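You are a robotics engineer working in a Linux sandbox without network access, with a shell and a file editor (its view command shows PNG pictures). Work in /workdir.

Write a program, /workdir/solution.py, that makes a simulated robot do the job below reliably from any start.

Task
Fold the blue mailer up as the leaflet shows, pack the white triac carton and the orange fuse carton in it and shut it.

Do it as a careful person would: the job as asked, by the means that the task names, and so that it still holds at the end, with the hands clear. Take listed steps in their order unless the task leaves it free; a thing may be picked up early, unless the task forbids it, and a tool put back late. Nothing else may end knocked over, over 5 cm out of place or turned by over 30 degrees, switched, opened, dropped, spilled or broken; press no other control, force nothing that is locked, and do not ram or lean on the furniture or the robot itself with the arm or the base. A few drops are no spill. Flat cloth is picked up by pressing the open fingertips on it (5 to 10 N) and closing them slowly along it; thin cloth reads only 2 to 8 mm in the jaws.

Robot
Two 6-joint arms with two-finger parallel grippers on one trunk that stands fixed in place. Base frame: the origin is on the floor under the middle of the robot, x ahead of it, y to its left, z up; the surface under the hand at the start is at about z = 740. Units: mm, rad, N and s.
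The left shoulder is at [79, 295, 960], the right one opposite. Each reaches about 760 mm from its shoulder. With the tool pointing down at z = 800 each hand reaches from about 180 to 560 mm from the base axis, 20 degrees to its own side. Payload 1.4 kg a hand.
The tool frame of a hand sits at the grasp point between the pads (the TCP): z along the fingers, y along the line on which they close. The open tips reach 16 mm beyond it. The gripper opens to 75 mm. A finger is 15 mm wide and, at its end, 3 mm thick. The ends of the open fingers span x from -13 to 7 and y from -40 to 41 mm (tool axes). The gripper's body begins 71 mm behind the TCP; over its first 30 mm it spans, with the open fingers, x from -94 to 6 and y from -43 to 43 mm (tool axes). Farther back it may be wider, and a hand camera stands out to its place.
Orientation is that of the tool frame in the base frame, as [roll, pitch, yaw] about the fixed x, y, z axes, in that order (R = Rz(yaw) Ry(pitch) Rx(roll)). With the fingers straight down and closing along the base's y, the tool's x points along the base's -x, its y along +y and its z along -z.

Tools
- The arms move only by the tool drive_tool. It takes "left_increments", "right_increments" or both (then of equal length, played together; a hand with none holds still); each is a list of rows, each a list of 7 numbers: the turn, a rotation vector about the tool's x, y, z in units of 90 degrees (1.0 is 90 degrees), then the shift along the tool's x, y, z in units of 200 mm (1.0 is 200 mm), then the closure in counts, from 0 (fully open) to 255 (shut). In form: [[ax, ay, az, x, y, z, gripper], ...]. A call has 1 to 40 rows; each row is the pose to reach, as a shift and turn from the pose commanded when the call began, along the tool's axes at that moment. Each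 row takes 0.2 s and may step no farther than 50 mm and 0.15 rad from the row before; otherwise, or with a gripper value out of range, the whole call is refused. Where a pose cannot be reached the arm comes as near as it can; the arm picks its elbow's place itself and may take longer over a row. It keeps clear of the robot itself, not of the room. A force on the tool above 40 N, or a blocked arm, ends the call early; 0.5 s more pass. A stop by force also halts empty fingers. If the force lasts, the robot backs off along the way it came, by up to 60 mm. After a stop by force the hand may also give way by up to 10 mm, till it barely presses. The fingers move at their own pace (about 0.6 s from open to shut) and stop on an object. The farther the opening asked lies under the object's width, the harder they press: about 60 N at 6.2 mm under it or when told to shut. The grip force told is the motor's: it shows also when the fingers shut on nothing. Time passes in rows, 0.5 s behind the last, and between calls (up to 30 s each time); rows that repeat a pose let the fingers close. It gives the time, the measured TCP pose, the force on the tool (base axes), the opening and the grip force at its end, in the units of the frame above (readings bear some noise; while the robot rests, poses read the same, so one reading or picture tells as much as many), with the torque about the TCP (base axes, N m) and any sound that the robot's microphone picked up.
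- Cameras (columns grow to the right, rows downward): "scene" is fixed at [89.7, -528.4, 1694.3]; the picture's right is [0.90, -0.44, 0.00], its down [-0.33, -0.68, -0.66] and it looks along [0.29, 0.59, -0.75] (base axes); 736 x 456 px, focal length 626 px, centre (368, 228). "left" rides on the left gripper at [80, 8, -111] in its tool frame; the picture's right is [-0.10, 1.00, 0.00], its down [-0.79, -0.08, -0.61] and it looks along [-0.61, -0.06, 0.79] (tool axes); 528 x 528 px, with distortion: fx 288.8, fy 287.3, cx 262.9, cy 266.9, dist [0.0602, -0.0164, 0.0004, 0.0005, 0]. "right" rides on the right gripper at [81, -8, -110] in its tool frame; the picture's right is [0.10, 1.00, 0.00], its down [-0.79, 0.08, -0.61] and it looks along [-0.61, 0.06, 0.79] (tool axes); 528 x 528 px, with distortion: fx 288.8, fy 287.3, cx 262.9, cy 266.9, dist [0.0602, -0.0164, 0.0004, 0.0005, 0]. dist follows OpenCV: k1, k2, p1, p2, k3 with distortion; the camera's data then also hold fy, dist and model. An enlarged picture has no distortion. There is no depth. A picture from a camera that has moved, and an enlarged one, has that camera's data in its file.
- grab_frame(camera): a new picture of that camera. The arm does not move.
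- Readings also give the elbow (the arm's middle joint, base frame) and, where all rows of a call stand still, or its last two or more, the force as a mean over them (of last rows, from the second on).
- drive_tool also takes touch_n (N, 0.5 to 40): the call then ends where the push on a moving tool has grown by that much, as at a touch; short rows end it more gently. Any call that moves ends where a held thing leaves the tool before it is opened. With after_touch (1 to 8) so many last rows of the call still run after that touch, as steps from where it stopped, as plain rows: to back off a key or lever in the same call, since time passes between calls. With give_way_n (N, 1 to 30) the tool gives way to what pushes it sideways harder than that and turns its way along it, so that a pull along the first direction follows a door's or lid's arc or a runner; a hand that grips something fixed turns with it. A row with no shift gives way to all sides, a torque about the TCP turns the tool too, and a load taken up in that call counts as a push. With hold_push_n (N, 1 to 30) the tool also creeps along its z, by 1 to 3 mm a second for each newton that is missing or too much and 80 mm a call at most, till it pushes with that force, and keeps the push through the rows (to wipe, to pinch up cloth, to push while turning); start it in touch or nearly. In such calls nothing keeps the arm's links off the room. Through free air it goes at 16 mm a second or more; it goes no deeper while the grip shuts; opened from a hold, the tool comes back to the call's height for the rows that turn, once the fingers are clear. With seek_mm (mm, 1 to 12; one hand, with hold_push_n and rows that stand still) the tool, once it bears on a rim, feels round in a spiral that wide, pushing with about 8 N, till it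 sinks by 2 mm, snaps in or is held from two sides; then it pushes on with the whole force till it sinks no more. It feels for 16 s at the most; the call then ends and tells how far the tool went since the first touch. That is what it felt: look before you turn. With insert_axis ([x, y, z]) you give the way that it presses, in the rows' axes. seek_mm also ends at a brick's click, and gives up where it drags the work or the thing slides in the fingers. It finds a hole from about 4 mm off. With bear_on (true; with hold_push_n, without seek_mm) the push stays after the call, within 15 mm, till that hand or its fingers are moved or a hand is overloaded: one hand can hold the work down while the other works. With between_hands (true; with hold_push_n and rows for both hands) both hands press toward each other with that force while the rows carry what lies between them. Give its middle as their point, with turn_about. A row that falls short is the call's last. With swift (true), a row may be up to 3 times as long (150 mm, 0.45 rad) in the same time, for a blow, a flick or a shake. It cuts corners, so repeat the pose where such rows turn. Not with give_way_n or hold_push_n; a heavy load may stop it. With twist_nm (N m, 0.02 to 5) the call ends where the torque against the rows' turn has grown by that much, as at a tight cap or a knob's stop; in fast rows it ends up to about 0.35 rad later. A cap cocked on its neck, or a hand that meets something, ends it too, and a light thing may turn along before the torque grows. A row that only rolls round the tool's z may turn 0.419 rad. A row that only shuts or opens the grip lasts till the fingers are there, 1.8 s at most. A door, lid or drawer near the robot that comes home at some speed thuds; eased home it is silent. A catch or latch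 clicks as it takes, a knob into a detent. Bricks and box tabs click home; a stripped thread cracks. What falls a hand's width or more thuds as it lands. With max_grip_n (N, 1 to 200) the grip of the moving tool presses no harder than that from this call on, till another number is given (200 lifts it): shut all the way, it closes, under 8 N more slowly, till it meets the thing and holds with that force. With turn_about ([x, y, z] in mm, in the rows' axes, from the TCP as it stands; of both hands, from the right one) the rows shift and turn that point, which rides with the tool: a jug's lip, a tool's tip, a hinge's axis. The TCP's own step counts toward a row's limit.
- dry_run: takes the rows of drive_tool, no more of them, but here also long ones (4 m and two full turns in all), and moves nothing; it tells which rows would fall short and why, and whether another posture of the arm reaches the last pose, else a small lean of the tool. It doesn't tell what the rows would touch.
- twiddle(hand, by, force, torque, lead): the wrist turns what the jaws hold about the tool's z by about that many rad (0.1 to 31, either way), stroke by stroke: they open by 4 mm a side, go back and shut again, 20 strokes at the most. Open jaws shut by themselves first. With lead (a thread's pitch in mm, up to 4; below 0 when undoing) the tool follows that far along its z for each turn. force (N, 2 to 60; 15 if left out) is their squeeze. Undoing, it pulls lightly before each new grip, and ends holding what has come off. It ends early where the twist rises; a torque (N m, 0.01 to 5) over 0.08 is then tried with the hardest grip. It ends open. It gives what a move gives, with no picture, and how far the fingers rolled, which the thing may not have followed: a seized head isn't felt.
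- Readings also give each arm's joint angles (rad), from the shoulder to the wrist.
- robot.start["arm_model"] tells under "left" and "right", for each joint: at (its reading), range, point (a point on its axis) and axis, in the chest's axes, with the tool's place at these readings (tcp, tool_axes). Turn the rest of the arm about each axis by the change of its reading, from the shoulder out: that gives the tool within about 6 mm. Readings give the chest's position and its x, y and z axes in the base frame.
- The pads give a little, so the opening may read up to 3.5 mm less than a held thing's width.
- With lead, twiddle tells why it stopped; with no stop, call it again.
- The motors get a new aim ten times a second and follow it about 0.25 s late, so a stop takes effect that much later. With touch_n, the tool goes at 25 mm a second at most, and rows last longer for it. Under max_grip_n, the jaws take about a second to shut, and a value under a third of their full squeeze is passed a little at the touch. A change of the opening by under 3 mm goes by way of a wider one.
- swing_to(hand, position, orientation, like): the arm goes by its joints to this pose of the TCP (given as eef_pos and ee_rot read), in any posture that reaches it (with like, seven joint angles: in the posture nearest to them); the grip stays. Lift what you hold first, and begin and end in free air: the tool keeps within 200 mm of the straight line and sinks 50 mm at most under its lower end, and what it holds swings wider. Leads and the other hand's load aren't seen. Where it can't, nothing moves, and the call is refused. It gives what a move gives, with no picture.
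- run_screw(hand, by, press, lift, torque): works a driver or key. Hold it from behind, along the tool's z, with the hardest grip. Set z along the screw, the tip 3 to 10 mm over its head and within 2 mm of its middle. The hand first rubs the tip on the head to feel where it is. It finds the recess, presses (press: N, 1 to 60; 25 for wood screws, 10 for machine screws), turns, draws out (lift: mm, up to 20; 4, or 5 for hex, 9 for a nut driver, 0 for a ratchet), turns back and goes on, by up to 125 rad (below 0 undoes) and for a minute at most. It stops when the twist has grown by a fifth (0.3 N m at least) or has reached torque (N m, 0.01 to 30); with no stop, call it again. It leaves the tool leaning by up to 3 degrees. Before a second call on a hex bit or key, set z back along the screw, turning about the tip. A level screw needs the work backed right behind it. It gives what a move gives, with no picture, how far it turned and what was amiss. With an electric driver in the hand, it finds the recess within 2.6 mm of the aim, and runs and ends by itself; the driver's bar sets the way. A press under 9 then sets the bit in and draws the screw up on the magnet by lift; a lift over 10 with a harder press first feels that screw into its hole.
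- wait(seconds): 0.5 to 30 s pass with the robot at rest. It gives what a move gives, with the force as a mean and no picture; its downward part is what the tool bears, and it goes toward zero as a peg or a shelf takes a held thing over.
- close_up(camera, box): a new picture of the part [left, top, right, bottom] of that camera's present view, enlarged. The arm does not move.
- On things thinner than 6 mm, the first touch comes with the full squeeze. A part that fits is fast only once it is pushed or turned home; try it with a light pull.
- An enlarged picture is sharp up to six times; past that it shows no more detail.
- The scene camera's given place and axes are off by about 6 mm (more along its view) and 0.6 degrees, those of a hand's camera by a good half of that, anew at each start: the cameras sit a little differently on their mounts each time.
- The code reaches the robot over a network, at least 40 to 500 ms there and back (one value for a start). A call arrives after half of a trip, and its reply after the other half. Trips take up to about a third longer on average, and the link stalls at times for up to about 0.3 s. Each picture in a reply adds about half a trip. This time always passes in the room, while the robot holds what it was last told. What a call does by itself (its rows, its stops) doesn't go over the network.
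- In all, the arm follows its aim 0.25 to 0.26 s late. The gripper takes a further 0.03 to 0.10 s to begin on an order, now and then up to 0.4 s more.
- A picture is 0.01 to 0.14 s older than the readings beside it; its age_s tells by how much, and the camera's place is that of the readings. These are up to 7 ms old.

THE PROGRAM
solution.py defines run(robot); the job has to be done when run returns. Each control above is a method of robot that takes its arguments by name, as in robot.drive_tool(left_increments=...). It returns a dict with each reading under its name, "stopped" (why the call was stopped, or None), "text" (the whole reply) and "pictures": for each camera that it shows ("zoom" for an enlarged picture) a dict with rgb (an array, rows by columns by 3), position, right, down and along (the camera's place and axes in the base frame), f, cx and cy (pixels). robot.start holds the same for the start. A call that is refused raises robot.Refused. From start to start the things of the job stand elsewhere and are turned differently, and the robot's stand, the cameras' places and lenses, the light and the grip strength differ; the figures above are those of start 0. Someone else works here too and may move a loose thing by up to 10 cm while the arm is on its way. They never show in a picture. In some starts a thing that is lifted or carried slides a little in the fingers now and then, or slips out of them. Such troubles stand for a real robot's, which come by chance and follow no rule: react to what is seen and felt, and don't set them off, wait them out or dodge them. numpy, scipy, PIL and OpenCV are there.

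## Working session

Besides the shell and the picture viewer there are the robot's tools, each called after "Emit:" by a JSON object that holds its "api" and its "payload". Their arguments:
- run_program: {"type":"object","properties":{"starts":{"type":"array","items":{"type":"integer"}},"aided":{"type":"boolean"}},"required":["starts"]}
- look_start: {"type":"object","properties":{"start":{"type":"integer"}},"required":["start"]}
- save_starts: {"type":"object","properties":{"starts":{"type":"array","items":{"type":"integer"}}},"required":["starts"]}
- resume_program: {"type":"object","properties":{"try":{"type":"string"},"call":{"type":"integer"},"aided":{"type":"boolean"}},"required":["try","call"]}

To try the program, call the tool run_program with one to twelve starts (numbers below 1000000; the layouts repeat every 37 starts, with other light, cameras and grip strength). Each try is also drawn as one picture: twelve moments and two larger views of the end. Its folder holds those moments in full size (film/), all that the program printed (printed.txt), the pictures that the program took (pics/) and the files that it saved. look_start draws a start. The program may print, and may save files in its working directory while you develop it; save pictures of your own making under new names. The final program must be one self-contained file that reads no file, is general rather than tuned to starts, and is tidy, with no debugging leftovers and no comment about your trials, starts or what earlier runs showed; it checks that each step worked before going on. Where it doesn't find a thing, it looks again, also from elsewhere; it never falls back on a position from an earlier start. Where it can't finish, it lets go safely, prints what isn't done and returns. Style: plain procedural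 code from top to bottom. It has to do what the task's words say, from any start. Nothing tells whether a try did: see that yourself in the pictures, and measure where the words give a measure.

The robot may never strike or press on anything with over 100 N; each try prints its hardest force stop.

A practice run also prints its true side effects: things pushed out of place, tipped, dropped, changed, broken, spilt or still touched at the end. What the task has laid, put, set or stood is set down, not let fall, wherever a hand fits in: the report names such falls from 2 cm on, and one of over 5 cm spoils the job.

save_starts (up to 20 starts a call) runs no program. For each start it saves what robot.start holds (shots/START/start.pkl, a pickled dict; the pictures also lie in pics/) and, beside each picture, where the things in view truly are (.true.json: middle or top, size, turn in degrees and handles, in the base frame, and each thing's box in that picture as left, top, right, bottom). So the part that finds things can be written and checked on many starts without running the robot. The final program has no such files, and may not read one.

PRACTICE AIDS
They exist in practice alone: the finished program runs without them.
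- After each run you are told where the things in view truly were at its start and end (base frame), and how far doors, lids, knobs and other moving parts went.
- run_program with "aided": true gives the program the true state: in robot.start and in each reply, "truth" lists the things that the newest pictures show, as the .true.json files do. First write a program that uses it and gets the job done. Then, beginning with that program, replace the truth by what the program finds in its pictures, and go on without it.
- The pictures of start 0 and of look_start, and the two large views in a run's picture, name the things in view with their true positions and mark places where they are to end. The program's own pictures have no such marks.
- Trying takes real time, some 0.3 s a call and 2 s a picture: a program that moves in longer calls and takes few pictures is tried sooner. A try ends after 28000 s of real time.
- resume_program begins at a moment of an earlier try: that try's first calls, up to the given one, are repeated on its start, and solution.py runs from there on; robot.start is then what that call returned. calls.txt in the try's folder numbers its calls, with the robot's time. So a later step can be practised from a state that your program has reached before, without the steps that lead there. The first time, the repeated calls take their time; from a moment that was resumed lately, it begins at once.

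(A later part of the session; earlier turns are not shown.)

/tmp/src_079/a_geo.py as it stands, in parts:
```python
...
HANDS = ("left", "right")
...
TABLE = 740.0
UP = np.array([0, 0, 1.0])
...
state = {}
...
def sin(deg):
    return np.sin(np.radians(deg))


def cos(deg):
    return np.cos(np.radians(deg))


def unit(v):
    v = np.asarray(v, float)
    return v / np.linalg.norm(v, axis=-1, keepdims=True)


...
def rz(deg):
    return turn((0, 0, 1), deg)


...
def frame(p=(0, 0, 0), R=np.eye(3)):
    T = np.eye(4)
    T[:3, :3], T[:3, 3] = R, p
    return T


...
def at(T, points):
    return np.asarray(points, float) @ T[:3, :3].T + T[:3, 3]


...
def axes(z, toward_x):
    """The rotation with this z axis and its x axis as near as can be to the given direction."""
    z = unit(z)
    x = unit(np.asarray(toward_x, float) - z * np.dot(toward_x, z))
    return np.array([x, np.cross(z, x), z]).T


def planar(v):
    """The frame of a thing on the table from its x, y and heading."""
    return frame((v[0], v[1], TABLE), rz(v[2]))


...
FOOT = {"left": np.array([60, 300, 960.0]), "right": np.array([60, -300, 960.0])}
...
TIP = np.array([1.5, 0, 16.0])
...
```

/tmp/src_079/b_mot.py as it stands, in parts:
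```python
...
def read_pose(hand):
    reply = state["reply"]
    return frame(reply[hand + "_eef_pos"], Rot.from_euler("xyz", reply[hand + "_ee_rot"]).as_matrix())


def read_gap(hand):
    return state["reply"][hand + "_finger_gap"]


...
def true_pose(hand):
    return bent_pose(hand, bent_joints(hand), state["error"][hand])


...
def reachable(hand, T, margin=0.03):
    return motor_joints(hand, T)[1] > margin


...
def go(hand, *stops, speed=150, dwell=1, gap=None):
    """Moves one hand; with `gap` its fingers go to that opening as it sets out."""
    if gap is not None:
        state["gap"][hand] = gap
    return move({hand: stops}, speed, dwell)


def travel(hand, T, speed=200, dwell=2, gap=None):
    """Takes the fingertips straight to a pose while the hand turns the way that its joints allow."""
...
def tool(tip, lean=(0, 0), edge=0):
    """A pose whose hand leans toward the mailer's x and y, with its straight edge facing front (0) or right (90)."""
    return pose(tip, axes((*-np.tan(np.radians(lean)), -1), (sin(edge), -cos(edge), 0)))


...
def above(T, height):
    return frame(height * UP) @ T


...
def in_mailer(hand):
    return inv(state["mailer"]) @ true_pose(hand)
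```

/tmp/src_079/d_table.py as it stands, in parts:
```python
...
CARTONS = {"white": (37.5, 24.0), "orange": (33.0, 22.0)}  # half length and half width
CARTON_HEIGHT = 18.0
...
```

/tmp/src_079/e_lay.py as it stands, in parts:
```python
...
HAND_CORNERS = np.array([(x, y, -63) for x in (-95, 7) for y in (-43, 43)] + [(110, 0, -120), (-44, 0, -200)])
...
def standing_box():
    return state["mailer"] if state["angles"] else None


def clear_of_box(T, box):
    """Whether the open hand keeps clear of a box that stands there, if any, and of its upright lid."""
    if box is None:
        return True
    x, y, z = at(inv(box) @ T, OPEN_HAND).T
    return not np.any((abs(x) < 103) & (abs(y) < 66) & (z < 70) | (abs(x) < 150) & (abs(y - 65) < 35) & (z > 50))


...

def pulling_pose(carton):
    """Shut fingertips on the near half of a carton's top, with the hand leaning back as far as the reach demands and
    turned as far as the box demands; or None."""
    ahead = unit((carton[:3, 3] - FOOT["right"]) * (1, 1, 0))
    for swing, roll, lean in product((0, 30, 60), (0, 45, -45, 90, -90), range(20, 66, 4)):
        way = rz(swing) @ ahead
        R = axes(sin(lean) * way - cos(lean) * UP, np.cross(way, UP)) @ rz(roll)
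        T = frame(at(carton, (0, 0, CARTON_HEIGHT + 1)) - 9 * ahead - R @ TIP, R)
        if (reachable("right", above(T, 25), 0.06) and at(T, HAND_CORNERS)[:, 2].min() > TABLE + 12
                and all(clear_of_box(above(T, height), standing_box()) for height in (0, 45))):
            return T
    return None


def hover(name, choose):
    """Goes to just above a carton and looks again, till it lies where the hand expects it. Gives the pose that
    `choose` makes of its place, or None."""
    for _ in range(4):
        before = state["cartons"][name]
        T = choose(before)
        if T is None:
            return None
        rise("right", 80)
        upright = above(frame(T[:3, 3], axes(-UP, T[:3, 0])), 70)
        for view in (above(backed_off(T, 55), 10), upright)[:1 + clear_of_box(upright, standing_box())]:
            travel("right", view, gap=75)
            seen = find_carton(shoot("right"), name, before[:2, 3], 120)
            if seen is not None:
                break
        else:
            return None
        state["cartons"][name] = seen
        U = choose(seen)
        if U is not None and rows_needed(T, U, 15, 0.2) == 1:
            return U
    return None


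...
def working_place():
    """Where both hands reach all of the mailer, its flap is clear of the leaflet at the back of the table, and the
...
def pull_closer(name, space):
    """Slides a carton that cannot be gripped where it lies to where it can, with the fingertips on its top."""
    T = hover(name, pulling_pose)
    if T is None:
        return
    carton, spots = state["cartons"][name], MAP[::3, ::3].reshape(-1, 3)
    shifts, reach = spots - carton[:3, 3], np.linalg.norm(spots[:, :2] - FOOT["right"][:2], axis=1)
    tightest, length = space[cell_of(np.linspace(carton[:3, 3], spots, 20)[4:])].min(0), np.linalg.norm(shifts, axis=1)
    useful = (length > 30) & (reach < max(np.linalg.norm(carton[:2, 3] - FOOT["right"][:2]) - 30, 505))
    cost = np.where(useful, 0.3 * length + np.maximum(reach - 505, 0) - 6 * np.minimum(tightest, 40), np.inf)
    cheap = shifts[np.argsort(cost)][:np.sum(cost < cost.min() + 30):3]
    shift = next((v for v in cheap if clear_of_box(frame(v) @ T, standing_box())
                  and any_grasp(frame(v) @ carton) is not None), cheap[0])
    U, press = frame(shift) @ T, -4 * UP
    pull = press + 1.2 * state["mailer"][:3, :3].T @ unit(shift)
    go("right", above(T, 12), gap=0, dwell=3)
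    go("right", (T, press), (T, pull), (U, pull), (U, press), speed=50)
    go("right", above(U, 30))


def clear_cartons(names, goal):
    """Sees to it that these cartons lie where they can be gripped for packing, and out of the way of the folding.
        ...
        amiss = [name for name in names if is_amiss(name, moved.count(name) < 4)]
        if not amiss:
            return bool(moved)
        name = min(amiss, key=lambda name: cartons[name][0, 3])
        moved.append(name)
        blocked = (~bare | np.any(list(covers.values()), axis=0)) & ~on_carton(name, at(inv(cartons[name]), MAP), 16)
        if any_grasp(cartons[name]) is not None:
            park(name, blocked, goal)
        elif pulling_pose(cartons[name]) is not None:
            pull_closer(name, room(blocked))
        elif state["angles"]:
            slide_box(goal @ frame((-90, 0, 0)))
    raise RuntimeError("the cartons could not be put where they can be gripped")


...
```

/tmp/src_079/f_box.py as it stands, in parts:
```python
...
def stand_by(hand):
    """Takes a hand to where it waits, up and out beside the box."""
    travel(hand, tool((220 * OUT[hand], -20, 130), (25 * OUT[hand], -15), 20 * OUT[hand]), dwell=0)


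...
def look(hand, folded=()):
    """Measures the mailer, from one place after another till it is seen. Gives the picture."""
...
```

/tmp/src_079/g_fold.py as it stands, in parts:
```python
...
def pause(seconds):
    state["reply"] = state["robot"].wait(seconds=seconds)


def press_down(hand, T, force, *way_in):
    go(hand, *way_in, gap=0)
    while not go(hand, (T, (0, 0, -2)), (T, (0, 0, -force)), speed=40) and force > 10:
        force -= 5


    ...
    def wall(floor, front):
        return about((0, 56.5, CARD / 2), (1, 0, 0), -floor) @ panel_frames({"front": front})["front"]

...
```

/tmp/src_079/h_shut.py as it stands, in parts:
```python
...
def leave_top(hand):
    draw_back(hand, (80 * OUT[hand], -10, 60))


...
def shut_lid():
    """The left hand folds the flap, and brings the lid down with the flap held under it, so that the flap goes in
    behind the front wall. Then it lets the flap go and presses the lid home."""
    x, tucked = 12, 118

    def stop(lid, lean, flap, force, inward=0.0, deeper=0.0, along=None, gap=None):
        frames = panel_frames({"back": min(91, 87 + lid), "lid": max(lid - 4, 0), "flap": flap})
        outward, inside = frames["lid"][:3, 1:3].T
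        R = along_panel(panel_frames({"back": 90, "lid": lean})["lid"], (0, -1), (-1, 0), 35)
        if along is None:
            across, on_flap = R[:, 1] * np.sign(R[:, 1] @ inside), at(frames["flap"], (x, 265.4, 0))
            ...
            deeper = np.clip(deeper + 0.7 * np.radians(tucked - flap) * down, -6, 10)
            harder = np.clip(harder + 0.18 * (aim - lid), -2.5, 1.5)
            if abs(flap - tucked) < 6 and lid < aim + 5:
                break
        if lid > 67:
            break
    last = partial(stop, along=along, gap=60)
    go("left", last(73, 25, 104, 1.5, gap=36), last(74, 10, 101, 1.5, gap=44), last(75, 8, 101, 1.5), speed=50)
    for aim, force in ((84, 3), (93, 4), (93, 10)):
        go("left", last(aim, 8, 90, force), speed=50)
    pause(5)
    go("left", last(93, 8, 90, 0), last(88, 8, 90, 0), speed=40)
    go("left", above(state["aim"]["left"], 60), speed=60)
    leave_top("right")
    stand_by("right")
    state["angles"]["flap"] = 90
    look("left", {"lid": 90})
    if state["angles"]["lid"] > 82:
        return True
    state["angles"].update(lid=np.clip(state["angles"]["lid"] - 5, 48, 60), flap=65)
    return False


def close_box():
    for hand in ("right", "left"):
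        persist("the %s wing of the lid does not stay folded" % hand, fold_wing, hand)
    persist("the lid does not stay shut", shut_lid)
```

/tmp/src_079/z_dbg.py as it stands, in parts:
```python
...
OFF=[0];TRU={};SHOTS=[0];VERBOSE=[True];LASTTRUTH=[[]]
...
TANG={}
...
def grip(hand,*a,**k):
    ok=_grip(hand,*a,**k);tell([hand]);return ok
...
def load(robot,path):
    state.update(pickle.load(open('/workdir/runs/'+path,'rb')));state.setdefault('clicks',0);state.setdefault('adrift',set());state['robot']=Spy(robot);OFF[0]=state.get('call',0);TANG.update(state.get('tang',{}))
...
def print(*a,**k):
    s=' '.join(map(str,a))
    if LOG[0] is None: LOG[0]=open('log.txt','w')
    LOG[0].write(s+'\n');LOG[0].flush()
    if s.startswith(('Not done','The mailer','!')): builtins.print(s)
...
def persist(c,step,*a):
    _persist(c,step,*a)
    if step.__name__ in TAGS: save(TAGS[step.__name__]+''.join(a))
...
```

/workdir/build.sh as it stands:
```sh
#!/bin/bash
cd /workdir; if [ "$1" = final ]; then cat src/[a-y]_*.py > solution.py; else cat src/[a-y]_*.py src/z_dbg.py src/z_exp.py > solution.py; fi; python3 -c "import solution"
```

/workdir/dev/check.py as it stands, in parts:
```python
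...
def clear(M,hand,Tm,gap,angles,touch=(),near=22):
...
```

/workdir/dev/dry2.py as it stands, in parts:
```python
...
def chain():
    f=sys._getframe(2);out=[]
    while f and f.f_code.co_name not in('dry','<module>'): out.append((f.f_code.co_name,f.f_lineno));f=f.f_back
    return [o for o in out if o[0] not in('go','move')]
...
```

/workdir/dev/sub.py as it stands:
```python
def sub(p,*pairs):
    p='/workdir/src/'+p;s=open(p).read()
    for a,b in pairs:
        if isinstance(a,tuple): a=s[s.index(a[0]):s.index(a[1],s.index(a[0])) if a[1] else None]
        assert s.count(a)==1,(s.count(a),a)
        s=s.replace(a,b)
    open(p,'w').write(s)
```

```bash
cd /workdir && for d in runs/078_start* runs/074_start*; do echo -n "$(grep ' est ' $d/log.txt | sed -n '1p;$p' | sed 's/.*\] \[//;s/\]//' | awk '{printf "%s/%s ",$1,$3}') | "; done; echo; python3 - <<'EOF'
exec(open('dev/sub.py').read())
sub('e_lay.py',
 (('def pulling_pose(carton):','def hover('),'''def pulling_gap(R):
    """The opening for pulling a carton. A hand that leans far would slide on the back of its lower finger, so that
    one is to hang just before the carton while the pad of the upper one bears on the top."""
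    return (CARTON_HEIGHT - 1.5) / abs(R[2, 1]) - 3 if R[2, 2] > -cos(38) else 0.0


def pulling_pose(name, carton):
    """Fingertips on the near half of a carton's top, with the hand leaning back as far as the reach demands and
    turned as far as the box demands; or None."""
    ahead = unit((carton[:3, 3] - FOOT["right"]) * (1, 1, 0))
    steep = product((0, 30, 60), (0, 45, -45, 90, -90), range(20, 37, 4))
    for swing, roll, lean in chain(steep, product((0, 30, 60), (0,), range(40, 65, 2))):
        way = rz(swing) @ ahead
        R = axes(sin(lean) * way - cos(lean) * UP, np.cross(way, UP)) @ rz(roll)
        gap, edge = pulling_gap(R), 1 / np.max(np.abs(way @ carton[:3, :2]) / CARTONS[name])
        back = (edge + 5) * way + gap / 2 * (sin(lean) * UP - cos(lean) * way) if gap else 9 * ahead
        T = frame(at(carton, (0, 0, CARTON_HEIGHT + 1)) - back - R @ TIP, R)
        if (reachable("right", above(T, 25), 0.06) and at(T, HAND_CORNERS)[:, 2].min() > TABLE + 12
                and all(clear_of_box(above(T, height), standing_box()) for height in (0, 45))):
            return T
    return None


'''),
 ('T = hover(name, pulling_pose)','T = hover(name, partial(pulling_pose, name))'),
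 ('''    go("right", above(T, 12), gap=0, dwell=3)
''','''    grip("right", pulling_gap(T[:3, :3]), 3)
    go("right", above(T, 12), dwell=3)
'''),
 ('''    go("right", above(U, 30))
''','''    go("right", above(state["aim"]["right"], 30))
'''),
 ('elif pulling_pose(cartons[name]) is not None','elif pulling_pose(name, cartons[name]) is not None'))
sub('h_shut.py',
 ('''    behind the front wall. Then it lets the flap go and presses the lid home."""''',
  '''    behind the front wall. Then it lets the flap go and pushes the lid down. Tells whether the lid stays down."""'''),
 (('''    for aim, force in ((84, 3), (93, 4), (93, 10)):''','''    go("left", last(93, 8, 90, 0)'''),
  '''    for aim, force in ((84, 3), (93, 4), (93, 10)):
        go("left", last(aim, 8, 90, force), speed=50)
    pause(5)
'''),
 ('''    if state["angles"]["lid"] > 82:''','''    if state["angles"]["lid"] > 75:'''),
 ('''def close_box():''','''def press_lid():
    """Presses on the lid near its front edge, now that no finger is in the way of its wings. Tells whether it is felt
    to lie level with the walls, and seen to stay down."""
    T = tool((0, -42, 62), (-20, -10), -20)
    travel("left", above(T, 50), gap=0)
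    press_down("left", T, 10, above(T, 20))
    pause(2)
    level = at(in_mailer("left"), TIP)[2] < 67
    go("left", T, above(T, 60), speed=60)
    look("left", {"lid": 90})
    return level and state["angles"]["lid"] > 75


def close_box():'''),
 ('''    persist("the lid does not stay shut", shut_lid)
''','''    persist("the lid does not stay down", shut_lid)
    persist("the lid cannot be pressed home", press_lid)
'''))
EOF
cat > src/z_exp.py <<'EOF'
def adopt(robot,path):
    load(robot,path);state['reply']=robot.start;OFF[0]=0
    for h in HANDS:
        state['command'][h]=read_pose(h);state['aim'][h]=true_pose(h);state['force'][h]=np.zeros(3);state['gap'][h]=read_gap(h)
    state['adrift']=set(HANDS)
def show(tag):
    for cam in ('scene','left','right'): state['robot'].grab_frame(camera=cam)
    print('!',tag,{k:TANG.get(k) for k in ('lid','flap','back','right wing','orange fuse carton','white triac carton')})
def lid_exp(robot):
    adopt(robot,'080_start36/state_wingleft.pkl');TANG.clear()
    show('start')
    state['mailer']=state['offset']@planar(TANG['blue mailer'][[0,1,3]])
    state['gap']['right']=0
    leave_top('right');stand_by('right')
    state['angles'].update({'flap':90,'left wing':90,'right wing':90})
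    look('left',{'lid':90});show('looked')
    print('!',press_lid());show('end')
def run(robot):
    if robot.start['time_s']>500: return lid_exp(robot)
    load(robot,'080_start34/state_pull.pkl');state['reply']=robot.start
    clear_cartons(CARTONS,working_place());show('end')
EOF
./build.sh; awk 'length>120' src/[a-y]_*.py
```

```text
87.7/61. 87.6/60.9  | 86.8/60.6 86.7/60.6  | 87.1/61. 87.1/60.9  | 86.6/59.8 86.5/59.7  | 87.7/61.2 87.3/61.3  | 87.6/61. 87.6/61.  | 89.4/60.4 89.3/60.4  | 87.8/60.9 87.5/60.7  | 88.2/61.1 86.1/60.3  | 88.1/59.2 88./59.3  | 87.8/60.2 87.6/60.2  | 89.5/60.3 89.4/60.3  | 88.2/61.4 88.1/61.3  | 87.3/61. 87.3/60.9  | 88.3/60. 88.3/60.  | 87.1/60.7 86.9/60.7  | 87.3/62.1 87.2/62.  | 87.9/60.3 87.8/60.3  | 86.7/60.8 86.5/60.8  | 87.9/62.1 87.7/62.  | 87.8/61.5 87.6/61.4  | 87.4/61.2 87.3/61.3  | 87.1/60.7 87./60.5  |  | 
```

Emit:
{"api": "resume_program", "payload": {"try": "080_start34", "call": 62, "aided": true}}

```text
start 34: the program ran to its end; ended at 212 s after 45 calls; force stops 0; side effects: none; picture: runs/084_start34/film.png
truly, at the start (base frame, mm): blue mailer middle [486.0, 173.0, 741.0], turned -78.0 degrees; white triac carton middle [441.0, -87.0, 749.0], turned 144.0 degrees; blue mailer inside top [490.0, 174.0, 743.0], turned -78.0 degrees; orange fuse carton middle [711.0, -6.0, 749.0], turned -4.0 degrees; blue mailer left front ear middle [378.0, 268.0, 741.0], turned to -0.0 degrees (shut 90.0, open 0.0); blue mailer front wall middle [401.0, 155.0, 741.0], turned to 0.0 degrees (shut 90.0, open 0.0); blue mailer left outer wall middle [460.0, 294.0, 741.0], turned to -0.0 degrees (shut 90.0, open 0.0); blue mailer left wall top middle [453.0, 327.0, 741.0], turned to 0.0 degrees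 (shut 90.0, open 0.0); blue mailer right front ear middle [426.0, 43.0, 741.0], turned to -0.0 degrees (shut 90.0, open 0.0); blue mailer left inner wall middle [446.0, 360.0, 741.0], turned to 0.0 degrees (shut 90.0, open 0.0); scrap tray middle [435.0, -355.0, 751.0], turned -90.0 degrees; blue mailer right outer wall middle [512.0, 52.0, 741.0], turned to -0.0 degrees (shut 90.0, open 0.0); cartridge fuse middle [469.0, -530.0, 751.0], turned -90.0 degrees; blue mailer left back ear middle [546.0, 303.0, 741.0], turned to 0.0 degrees (shut 90.0, open 0.0); blue mailer back wall middle [571.0, 191.0, 741.0], turned to -0.0 degrees (shut 90.0, open 0.0); fuse rest middle [490.0, -530.0, 745.0], turned -90.0 degrees
truly, at the end (base frame, mm): blue mailer middle [486.0, 173.0, 741.0], turned -78.0 degrees; white triac carton middle [519.0, -141.0, 749.0], turned -163.0 degrees; blue mailer inside top [490.0, 174.0, 743.0], turned -78.0 degrees; orange fuse carton middle [621.0, -104.0, 749.0], turned 16.0 degrees; scrap tray middle [435.0, -355.0, 751.0], turned -90.0 degrees; blue mailer left front ear middle [378.0, 268.0, 741.0], turned to -0.0 degrees (shut 90.0, open 0.0); scorched processor middle [435.0, -175.0, 757.0], turned -90.0 degrees; blue mailer left inner wall middle [446.0, 360.0, 741.0], turned to 0.0 degrees (shut 90.0, open 0.0); chip stand middle [435.0, -175.0, 747.0], turned -90.0 degrees; blue mailer left wall top middle [453.0, 327.0, 741.0], turned to 0.0 degrees (shut 90.0, open 0.0); blue mailer left outer wall middle [460.0, 294.0, 741.0], turned to -0.0 degrees (shut 90.0, open 0.0); red thumb nut middle [603.0, -320.0, 790.0], turned -90.0 degrees; cartridge fuse middle [469.0, -530.0, 751.0], turned -90.0 degrees; finned cooler middle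 [603.0, -270.0, 780.0], turned -90.0 degrees; red thumb nut middle [603.0, -220.0, 790.0], turned -90.0 degrees; fuse rest middle [490.0, -530.0, 745.0], turned -90.0 degrees
truly, parts that move: blue mailer left front ear turns from 90 (shut) to 0 (open) degrees: -0 at the start, -0 to -0 on the way, -0 at the end; blue mailer front wall turns from 90 (shut) to 0 (open) degrees: 0 at the start, 0 to 0 on the way, 0 at the end; blue mailer left outer wall turns from 90 (shut) to 0 (open) degrees: -0 at the start, -0 to -0 on the way, -0 at the end; blue mailer left wall top turns from 90 (shut) to 0 (open) degrees: 0 at the start, 0 to 0 on the way, 0 at the end; blue mailer right front ear turns from 90 (shut) to 0 (open) degrees: -0 at the start, -0 to -0 on the way, -0 at the end; blue mailer left inner wall turns from 90 (shut) to 0 (open) degrees: 0 at the start, 0 to 0 on the way, 0 at the end; blue mailer right outer wall turns from 90 (shut) to 0 (open) degrees: -0 at the start, -0 to -0 on the way, -0 at the end; blue mailer left back ear turns from 90 (shut) to 0 (open) degrees: 0 at the start, 0 to 0 on the way, 0 at the end
! end {'lid': -0.0, 'flap': -0.0, 'back': -0.0, 'right wing': 0.0, 'orange fuse carton': array([ 621., -104.,  749.,   16.,    0.]), 'white triac carton': array([ 519., -141.,  749., -163.,    0.])}
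```

Emit:
{"api": "resume_program", "payload": {"try": "079_start36", "call": 458, "aided": true}}

```text
start 36: the program ran to its end; ended at 1069 s after 24 calls; force stops 0; side effects: none; picture: runs/085_start36/film.png
truly, at the start (base frame, mm): blue mailer middle [358.0, 70.0, 741.0], turned -92.0 degrees; white triac carton middle [273.0, -193.0, 749.0], turned -74.0 degrees; blue mailer inside top [362.0, 69.0, 743.0], turned -92.0 degrees; orange fuse carton middle [462.0, -218.0, 749.0], turned -87.0 degrees; blue mailer front wall middle [271.0, 73.0, 741.0], turned to 0.0 degrees (shut 90.0, open 0.0); scrap tray middle [285.0, -505.0, 751.0], turned -90.0 degrees; blue mailer left front ear middle [276.0, 187.0, 741.0], turned to -0.0 degrees (shut 90.0, open 0.0); blue mailer right front ear middle [268.0, -42.0, 741.0], turned to -0.0 degrees (shut 90.0, open 0.0); blue mailer left outer wall middle [362.0, 193.0, 741.0], turned to -0.0 degrees (shut 90.0, open 0.0); red thumb nut middle [453.0, -470.0, 790.0], turned -90.0 degrees; blue mailer right outer wall middle [353.0, -54.0, 741.0], turned to -0.0 degrees (shut 90.0, open 0.0); scorched processor middle [285.0, -325.0, 757.0], turned -90.0 degrees; chip stand middle [285.0, -325.0, 747.0], turned -90.0 degrees; blue mailer left wall top middle [363.0, 227.0, 741.0], turned to 0.0 degrees (shut 90.0, open 0.0); blue mailer back wall middle [445.0, 67.0, 741.0], turned to -0.0 degrees (shut 90.0, open 0.0); finned cooler middle [453.0, -420.0, 780.0], turned -90.0 degrees
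truly, at the end (base frame, mm): blue mailer left wall top middle [359.0, 217.0, 803.0], turned to 80.7 degrees (shut 90.0, open 0.0); blue mailer right wall top middle [367.0, 37.0, 802.0], turned to 94.1 degrees (shut 90.0, open 0.0); blue mailer left outer wall middle [358.0, 221.0, 772.0], turned to 89.6 degrees (shut 90.0, open 0.0); blue mailer right outer wall middle [368.0, 34.0, 772.0], turned to 89.6 degrees (shut 90.0, open 0.0); blue mailer left front ear middle [326.0, 216.0, 772.0], turned to 89.5 degrees (shut 90.0, open 0.0); blue mailer right front ear middle [334.0, 36.0, 772.0], turned to 89.5 degrees (shut 90.0, open 0.0); blue mailer left inner wall middle [359.0, 214.0, 774.0], turned to 98.5 degrees (shut 90.0, open 0.0); blue mailer left lid wing middle [360.0, 209.0, 778.0], turned to 91.1 degrees (shut 90.0, open 0.0); blue mailer right inner wall middle [367.0, 41.0, 772.0], turned to 85.2 degrees (shut 90.0, open 0.0); blue mailer right lid wing middle [368.0, 46.0, 778.0], turned to 92.1 degrees (shut 90.0, open 0.0); blue mailer lid middle [364.0, 127.0, 800.0], turned to 91.7 degrees (shut 90.0, open 0.0); blue mailer tuck flap middle [309.0, 125.0, 771.0], turned to 87.7 degrees (shut 90.0, open 0.0); blue mailer front wall middle [305.0, 124.0, 772.0], turned to 86.9 degrees (shut 90.0, open 0.0); blue mailer back wall middle [419.0, 130.0, 772.0], turned to 90.7 degrees (shut 90.0, open 0.0); scorched processor middle [285.0, -325.0, 757.0], turned -90.0 degrees; chip stand middle [285.0, -325.0, 747.0], turned -90.0 degrees
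truly, parts that move: blue mailer front wall turns from 90 (shut) to 0 (open) degrees: 0 at the start, 0 to 86.9 on the way, 86.9 at the end; blue mailer left front ear turns from 90 (shut) to 0 (open) degrees: -0 at the start, -0 to 89.5 on the way, 89.5 at the end; blue mailer right front ear turns from 90 (shut) to 0 (open) degrees: -0 at the start, -0 to 89.5 on the way, 89.5 at the end; blue mailer left outer wall turns from 90 (shut) to 0 (open) degrees: -0 at the start, -0 to 89.6 on the way, 89.6 at the end; blue mailer right outer wall turns from 90 (shut) to 0 (open) degrees: -0 at the start, -0 to 89.6 on the way, 89.6 at the end; blue mailer left wall top turns from 90 (shut) to 0 (open) degrees: 0 at the start, 0 to 80.7 on the way, 80.7 at the end; blue mailer back wall turns from 90 (shut) to 0 (open) degrees: -0 at the start, -0 to 90.7 on the way, 90.7 at the end; blue mailer right wall top turns from 90 (shut) to 0 (open) degrees: 94.1 at the start, 94.1 to 94.1 on the way, 94.1 at the end
! start {'lid': 85.0, 'flap': 93.5, 'back': 90.7, 'right wing': 112.2, 'orange fuse carton': array([ 369.,   92.,  752., -176.,    0.]), 'white triac carton': array([ 363.,  163.,  752., -176.,    0.])}
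! looked {'lid': 83.9, 'flap': 94.3, 'back': 90.7, 'right wing': 92.2, 'orange fuse carton': array([ 368.,   90.,  752., -177.,    0.]), 'white triac carton': array([ 362.,  161.,  752., -177.,    0.])}
! True
! end {'lid': 91.7, 'flap': 87.7, 'back': 90.7, 'right wing': 92.1, 'orange fuse carton': array([ 368.,   90.,  752., -177.,    0.]), 'white triac carton': array([ 362.,  161.,  752., -177.,    0.])}
```

```bash
cd /workdir && grep -v look_at runs/084_start34/log.txt | cut -c1-160; grep -A3 "press_" runs/085_start36/log.txt | cut -c1-160
```

```text
hover:992 #71 r [236 115  68] off [-1  2  3] F [0 0 0] g75.0/0 
pull_closer:1138 #73 r [236 116  68] off [-2  3  4] F [0 0 0] g23.0/0 
pull_closer:1139 #74 r [227 151  26] off [-1  0  3] F [ 0  1 -1] g23.0/0 
pull_closer:1140 #75 r [275  34   9] off [-1 -1 -3] F [ 0 -2 -2] g23.1/0 orange[611, -76, 749, -4, 0]
pull_closer:1141 #76 r [277  32  38] off [ 1 -2 -3] F [ 0 -2  2] g23.0/0 
       white[519, -141, 749, -163, 0]
hover:992 #86 r [262  30  64] off [1 0 2] F [0 1 0] g75.0/0 
take:1021 #88 r [267  65  17] off [0 1 3] F [ 0  0 -1] g75.0/0 
take:1023 #89 r [268  62   5] off [ 0 -1 -1] F [0 0 0] g75.0/0 
take:1024 #90 r [268  62   4] off [ 0 -2 -2] F [ 0 -1  1] g43.5/25 orange[611, -78, 749, -4, 0]
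pick_up:1036 #91 r [268  62  41] off [ 1 -2 -5] F [0 1 0] g43.5/25 orange[610, -78, 786, -4, 1]
carry:1013 #92 r [298  68  38] off [-1 -5 -8] F [0 0 1] g43.5/25 orange[622, -103, 782, 15, 1]
set_down:1046 #93 r [299  66   3] off [ 0 -7 -3] F [ 0  1 -2] g43.5/25 orange[621, -104, 749, 16, 0]
set_down:1047 #94 r [299  65   2] off [ 0 -7 -4] F [ 0  0 -2] g53.4/0 
set_down:1049 #95 r [298  71  34] off [-1 -1 -2] F [0 0 0] g53.5/0 
! end {'lid': -0.0, 'flap': -0.0, 'back': -0.0, 'right wing': 0.0, 'orange fuse carton': array([ 621., -104.,  749.,   16.,    0.]), 'white triac carton': array
press_lid:2013 #14 l [  1 -45 111] off [ 1 -3 -1] F [-1  0  1] g0.0/45 
press_down:1411 #15 l [  0 -44  81] off [ 0 -2 -1] F [0 0 1] g0.0/45 
press_down:1412 #16 l [ -1 -46  61] off [-1 -4 -1] F [ 0  0 -9] g0.0/45 lid=92 flap=88
press_lid:2017 #18 l [  1 -42 123] off [1 0 1] F [0 0 0] g0.0/45 
view_box:1350 #19 l [-101  -71  184] off [ 0 -1  1] F [ 0  0 -1] g75.1/0 
  MEASURE #20 l True moved [-0.5  0.1 -0.2] {'lid': 92} err [2.6 2.5 0.1]
stand_by:1343 #21 l [-220  -22  128] off [ 0 -2 -2] F [0 0 2] g75.1/0 
```

```bash
cd /workdir && echo 'def run(robot): _run(Spy(robot))' > src/z_exp.py && ./build.sh final && cp solution.py /tmp/solution_086.py && cp -r src /tmp/src_086 && python3 -m pyflakes solution.py 2>&1 | head; ls runs | sed 's/.*start//' | sort -n | uniq | tr '\n' ' '; ls shots 2>/dev/null | tr '\n' ' '
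```

```text
python3.13: No module named pyflakes
0 1 2 3 4 5 6 7 8 9 10 11 12 13 14 15 16 17 18 19 20 21 22 23 24 25 26 27 28 29 30 31 32 33 34 35 36 37 38 39 40 41 42 43 44 45 46 47 48 49 50 51 52 53 54 55 74 75 76 77 78 79 80 81 82 83 84 85 86 87 88 89 90 91 92 93 111 112 113 0 1 10 11 12 13 14 15 16 17 18 19 2 3 4 5 6 7 8 9 
```

Emit:
{"api": "run_program", "payload": {"starts": [1033,1035,1016,1024,1021,1001,1004,1007,1010,1013,1018,1028], "aided": false}}

```text
start 1033: the program ran to its end; ended at 1048 s after 507 calls; force stops 0; side effects: none; picture: runs/086_start1033/film.png
truly, at the start (base frame, mm): blue mailer middle [486.0, 173.0, 741.0], turned -78.0 degrees; white triac carton middle [441.0, -87.0, 749.0], turned 144.0 degrees; blue mailer inside top [490.0, 174.0, 743.0], turned -78.0 degrees; orange fuse carton middle [711.0, -6.0, 749.0], turned -4.0 degrees; cartridge fuse middle [469.0, -530.0, 751.0], turned -90.0 degrees; scrap tray middle [435.0, -355.0, 751.0], turned -90.0 degrees; fuse rest middle [490.0, -530.0, 745.0], turned -90.0 degrees; cartridge fuse middle [513.0, -530.0, 751.0], turned -90.0 degrees; ring choke middle [465.0, -600.0, 746.0], turned -90.0 degrees; triac module middle [465.0, -665.0, 757.0], turned -90.0 degrees; ring choke middle [525.0, -600.0, 746.0], turned -90.0 degrees; triac module middle [525.0, -665.0, 757.0], turned -90.0 degrees; red thumb nut middle [603.0, -320.0, 790.0], turned -90.0 degrees; orange relay middle [577.0, -665.0, 754.0], turned -90.0 degrees; finned cooler middle [603.0, -270.0, 780.0], turned -90.0 degrees; blue mailer left inner wall middle [446.0, 360.0, 741.0], turned to 0.0 degrees (shut 90.0, open 0.0)
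truly, at the end (base frame, mm): white triac carton middle [408.0, 152.0, 752.0], turned -178.0 degrees; scrap tray middle [435.0, -355.0, 751.0], turned -90.0 degrees; blue mailer left wall top middle [398.0, 207.0, 803.0], turned to 83.3 degrees (shut 90.0, open 0.0); blue mailer left front ear middle [365.0, 206.0, 772.0], turned to 89.5 degrees (shut 90.0, open 0.0); blue mailer left outer wall middle [398.0, 210.0, 772.0], turned to 89.6 degrees (shut 90.0, open 0.0); cartridge fuse middle [469.0, -530.0, 751.0], turned -90.0 degrees; blue mailer left inner wall middle [398.0, 203.0, 773.0], turned to 96.0 degrees (shut 90.0, open 0.0); blue mailer left lid wing middle [399.0, 199.0, 778.0], turned to 90.3 degrees (shut 90.0, open 0.0); fuse rest middle [490.0, -530.0, 745.0], turned -90.0 degrees; ring choke middle [465.0, -600.0, 746.0], turned -90.0 degrees; cartridge fuse middle [513.0, -530.0, 751.0], turned -90.0 degrees; scorched processor middle [435.0, -175.0, 757.0], turned -90.0 degrees; blue mailer front wall middle [344.0, 115.0, 772.0], turned to 87.1 degrees (shut 90.0, open 0.0); blue mailer tuck flap middle [348.0, 115.0, 771.0], turned to 88.4 degrees (shut 90.0, open 0.0); chip stand middle [435.0, -175.0, 747.0], turned -90.0 degrees; blue mailer lid middle [402.0, 117.0, 800.0], turned to 91.2 degrees (shut 90.0, open 0.0)
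truly, parts that move: blue mailer left inner wall turns from 90 (shut) to 0 (open) degrees: 0 at the start, 0 to 110.5 on the way, 96 at the end; blue mailer left front ear turns from 90 (shut) to 0 (open) degrees: -0 at the start, -27.7 to 154.3 on the way, 89.5 at the end; blue mailer front wall turns from 90 (shut) to 0 (open) degrees: 0 at the start, -0.9 to 146.3 on the way, 87.1 at the end; blue mailer right front ear turns from 90 (shut) to 0 (open) degrees: -0 at the start, -19.7 to 152.1 on the way, 89.5 at the end; blue mailer right outer wall turns from 90 (shut) to 0 (open) degrees: -0 at the start, -0 to 90.4 on the way, 89.6 at the end; blue mailer right wall top turns from 90 (shut) to 0 (open) degrees: 0 at the start, -0.1 to 99.1 on the way, 82.4 at the end; blue mailer back wall turns from 90 (shut) to 0 (open) degrees: -0 at the start, -0 to 148.6 on the way, 91.3 at the end; blue mailer left outer wall turns from 90 (shut) to 0 (open) degrees: -0 at the start, -0 to 90.4 on the way, 89.6 at the end
The mailer is folded, packed and shut.

start 1035: the program ran to its end; ended at 932 s after 435 calls; force stops 0; side effects: none; picture: runs/086_start1035/film.png
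truly, at the start (base frame, mm): blue mailer middle [358.0, 70.0, 741.0], turned -92.0 degrees; white triac carton middle [273.0, -193.0, 749.0], turned -74.0 degrees; blue mailer inside top [362.0, 69.0, 743.0], turned -92.0 degrees; orange fuse carton middle [462.0, -218.0, 749.0], turned -87.0 degrees; scrap tray middle [285.0, -505.0, 751.0], turned -90.0 degrees; blue mailer front wall middle [271.0, 73.0, 741.0], turned to 0.0 degrees (shut 90.0, open 0.0); blue mailer left front ear middle [276.0, 187.0, 741.0], turned to -0.0 degrees (shut 90.0, open 0.0); red thumb nut middle [453.0, -470.0, 790.0], turned -90.0 degrees; blue mailer left outer wall middle [362.0, 193.0, 741.0], turned to -0.0 degrees (shut 90.0, open 0.0); cartridge fuse middle [319.0, -680.0, 751.0], turned -90.0 degrees; cartridge fuse middle [363.0, -680.0, 751.0], turned -90.0 degrees; blue mailer left wall top middle [363.0, 227.0, 741.0], turned to 0.0 degrees (shut 90.0, open 0.0); fuse rest middle [340.0, -680.0, 745.0], turned -90.0 degrees; blue mailer back wall middle [445.0, 67.0, 741.0], turned to -0.0 degrees (shut 90.0, open 0.0); blue mailer left back ear middle [447.0, 181.0, 741.0], turned to 0.0 degrees (shut 90.0, open 0.0); finned cooler middle [453.0, -420.0, 780.0], turned -90.0 degrees
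truly, at the end (base frame, mm): scorched processor middle [285.0, -325.0, 757.0], turned -90.0 degrees; scrap tray middle [285.0, -505.0, 751.0], turned -90.0 degrees; chip stand middle [285.0, -325.0, 747.0], turned -90.0 degrees; red thumb nut middle [453.0, -370.0, 790.0], turned -90.0 degrees; red thumb nut middle [453.0, -470.0, 790.0], turned -90.0 degrees; finned cooler middle [453.0, -420.0, 780.0], turned -90.0 degrees; processor middle [453.0, -420.0, 764.0], turned -90.0 degrees; blue mailer left wall top middle [359.0, 222.0, 803.0], turned to 84.1 degrees (shut 90.0, open 0.0); mainboard middle [445.0, -420.0, 760.0], turned -90.0 degrees; blue mailer left front ear middle [326.0, 220.0, 772.0], turned to 89.5 degrees (shut 90.0, open 0.0); blue mailer left outer wall middle [359.0, 225.0, 772.0], turned to 89.6 degrees (shut 90.0, open 0.0); blue mailer left inner wall middle [359.0, 218.0, 773.0], turned to 95.2 degrees (shut 90.0, open 0.0); blue mailer left lid wing middle [360.0, 214.0, 778.0], turned to 89.1 degrees (shut 90.0, open 0.0); cartridge fuse middle [319.0, -680.0, 751.0], turned -90.0 degrees; fuse rest middle [340.0, -680.0, 745.0], turned -90.0 degrees; cartridge fuse middle [363.0, -680.0, 751.0], turned -90.0 degrees
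truly, parts that move: blue mailer front wall turns from 90 (shut) to 0 (open) degrees: 0 at the start, 0 to 146 on the way, 87.4 at the end; blue mailer left front ear turns from 90 (shut) to 0 (open) degrees: -0 at the start, -26.8 to 154.3 on the way, 89.5 at the end; blue mailer left outer wall turns from 90 (shut) to 0 (open) degrees: -0 at the start, -0 to 90.4 on the way, 89.6 at the end; blue mailer left wall top turns from 90 (shut) to 0 (open) degrees: 0 at the start, 0 to 99 on the way, 84.1 at the end; blue mailer back wall turns from 90 (shut) to 0 (open) degrees: -0 at the start, -0 to 148.2 on the way, 91.3 at the end; blue mailer left back ear turns from 90 (shut) to 0 (open) degrees: 0 at the start, -27.9 to 157.2 on the way, 89.5 at the end; blue mailer left lid wing turns from 90 (shut) to 0 (open) degrees: 0 at the start, 0 to 157.4 on the way, 89.1 at the end; blue mailer lid turns from 90 (shut) to 0 (open) degrees: -0 at the start, -14 to 91.2 on the way, 91.2 at the end
The mailer is folded, packed and shut.

start 1016: the program ran to its end; ended at 976 s after 477 calls; force stops 0; side effects: none; picture: runs/086_start1016/film.png
truly, at the start (base frame, mm): blue mailer middle [445.0, 59.0, 741.0], turned -83.0 degrees; white triac carton middle [737.0, -190.0, 749.0], turned -68.0 degrees; blue mailer inside top [449.0, 59.0, 743.0], turned -83.0 degrees; orange fuse carton middle [563.0, -239.0, 749.0], turned 164.0 degrees; scrap tray middle [435.0, -505.0, 751.0], turned -90.0 degrees; blue mailer left inner wall middle [421.0, 248.0, 741.0], turned to 0.0 degrees (shut 90.0, open 0.0); chip stand middle [435.0, -325.0, 747.0], turned -90.0 degrees; blue mailer left wall top middle [425.0, 215.0, 741.0], turned to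 0.0 degrees (shut 90.0, open 0.0); cartridge fuse middle [469.0, -680.0, 751.0], turned -90.0 degrees; blue mailer left outer wall middle [430.0, 182.0, 741.0], turned to -0.0 degrees (shut 90.0, open 0.0); fuse rest middle [490.0, -680.0, 745.0], turned -90.0 degrees; blue mailer left front ear middle [346.0, 162.0, 741.0], turned to -0.0 degrees (shut 90.0, open 0.0); red thumb nut middle [603.0, -470.0, 790.0], turned -90.0 degrees; finned cooler middle [603.0, -420.0, 780.0], turned -90.0 degrees; blue mailer left back ear middle [516.0, 184.0, 741.0], turned to 0.0 degrees (shut 90.0, open 0.0); red thumb nut middle [603.0, -370.0, 790.0], turned -90.0 degrees
truly, at the end (base frame, mm): white triac carton middle [402.0, 157.0, 752.0], turned 0.0 degrees; scorched processor middle [435.0, -325.0, 757.0], turned -90.0 degrees; scrap tray middle [435.0, -505.0, 751.0], turned -90.0 degrees; chip stand middle [435.0, -325.0, 747.0], turned -90.0 degrees; blue mailer left wall top middle [398.0, 213.0, 803.0], turned to 82.2 degrees (shut 90.0, open 0.0); blue mailer left front ear middle [365.0, 212.0, 772.0], turned to 89.5 degrees (shut 90.0, open 0.0); blue mailer left outer wall middle [398.0, 216.0, 772.0], turned to 89.6 degrees (shut 90.0, open 0.0); blue mailer left inner wall middle [398.0, 209.0, 773.0], turned to 97.0 degrees (shut 90.0, open 0.0); blue mailer left lid wing middle [401.0, 205.0, 778.0], turned to 89.1 degrees (shut 90.0, open 0.0); blue mailer front wall middle [341.0, 122.0, 772.0], turned to 87.7 degrees (shut 90.0, open 0.0); blue mailer tuck flap middle [346.0, 122.0, 771.0], turned to 85.6 degrees (shut 90.0, open 0.0); blue mailer lid middle [402.0, 123.0, 800.0], turned to 93.7 degrees (shut 90.0, open 0.0); red thumb nut middle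 [603.0, -470.0, 790.0], turned -90.0 degrees; red thumb nut middle [603.0, -370.0, 790.0], turned -90.0 degrees; finned cooler middle [603.0, -420.0, 780.0], turned -90.0 degrees; cartridge fuse middle [469.0, -680.0, 751.0], turned -90.0 degrees
truly, parts that move: blue mailer left inner wall turns from 90 (shut) to 0 (open) degrees: 0 at the start, 0 to 110.7 on the way, 97 at the end; blue mailer left wall top turns from 90 (shut) to 0 (open) degrees: 0 at the start, 0 to 99 on the way, 82.2 at the end; blue mailer left outer wall turns from 90 (shut) to 0 (open) degrees: -0 at the start, -0.8 to 90.4 on the way, 89.6 at the end; blue mailer left front ear turns from 90 (shut) to 0 (open) degrees: -0 at the start, -27.9 to 154.5 on the way, 89.5 at the end; blue mailer left back ear turns from 90 (shut) to 0 (open) degrees: 0 at the start, -26.7 to 145.4 on the way, 89.5 at the end; blue mailer front wall turns from 90 (shut) to 0 (open) degrees: -0 at the start, -1.1 to 146.4 on the way, 87.7 at the end; blue mailer back wall turns from 90 (shut) to 0 (open) degrees: -0 at the start, -0 to 147.3 on the way, 88.7 at the end; blue mailer right front ear turns from 90 (shut) to 0 (open) degrees: -0 at the start, -20.5 to 156.1 on the way, 89.5 at the end
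The mailer is folded, packed and shut.

start 1024: the program ran to its end; ended at 1000 s after 516 calls; force stops 1, the hardest at 40 N; side effects: none; picture: runs/086_start1024/film.png
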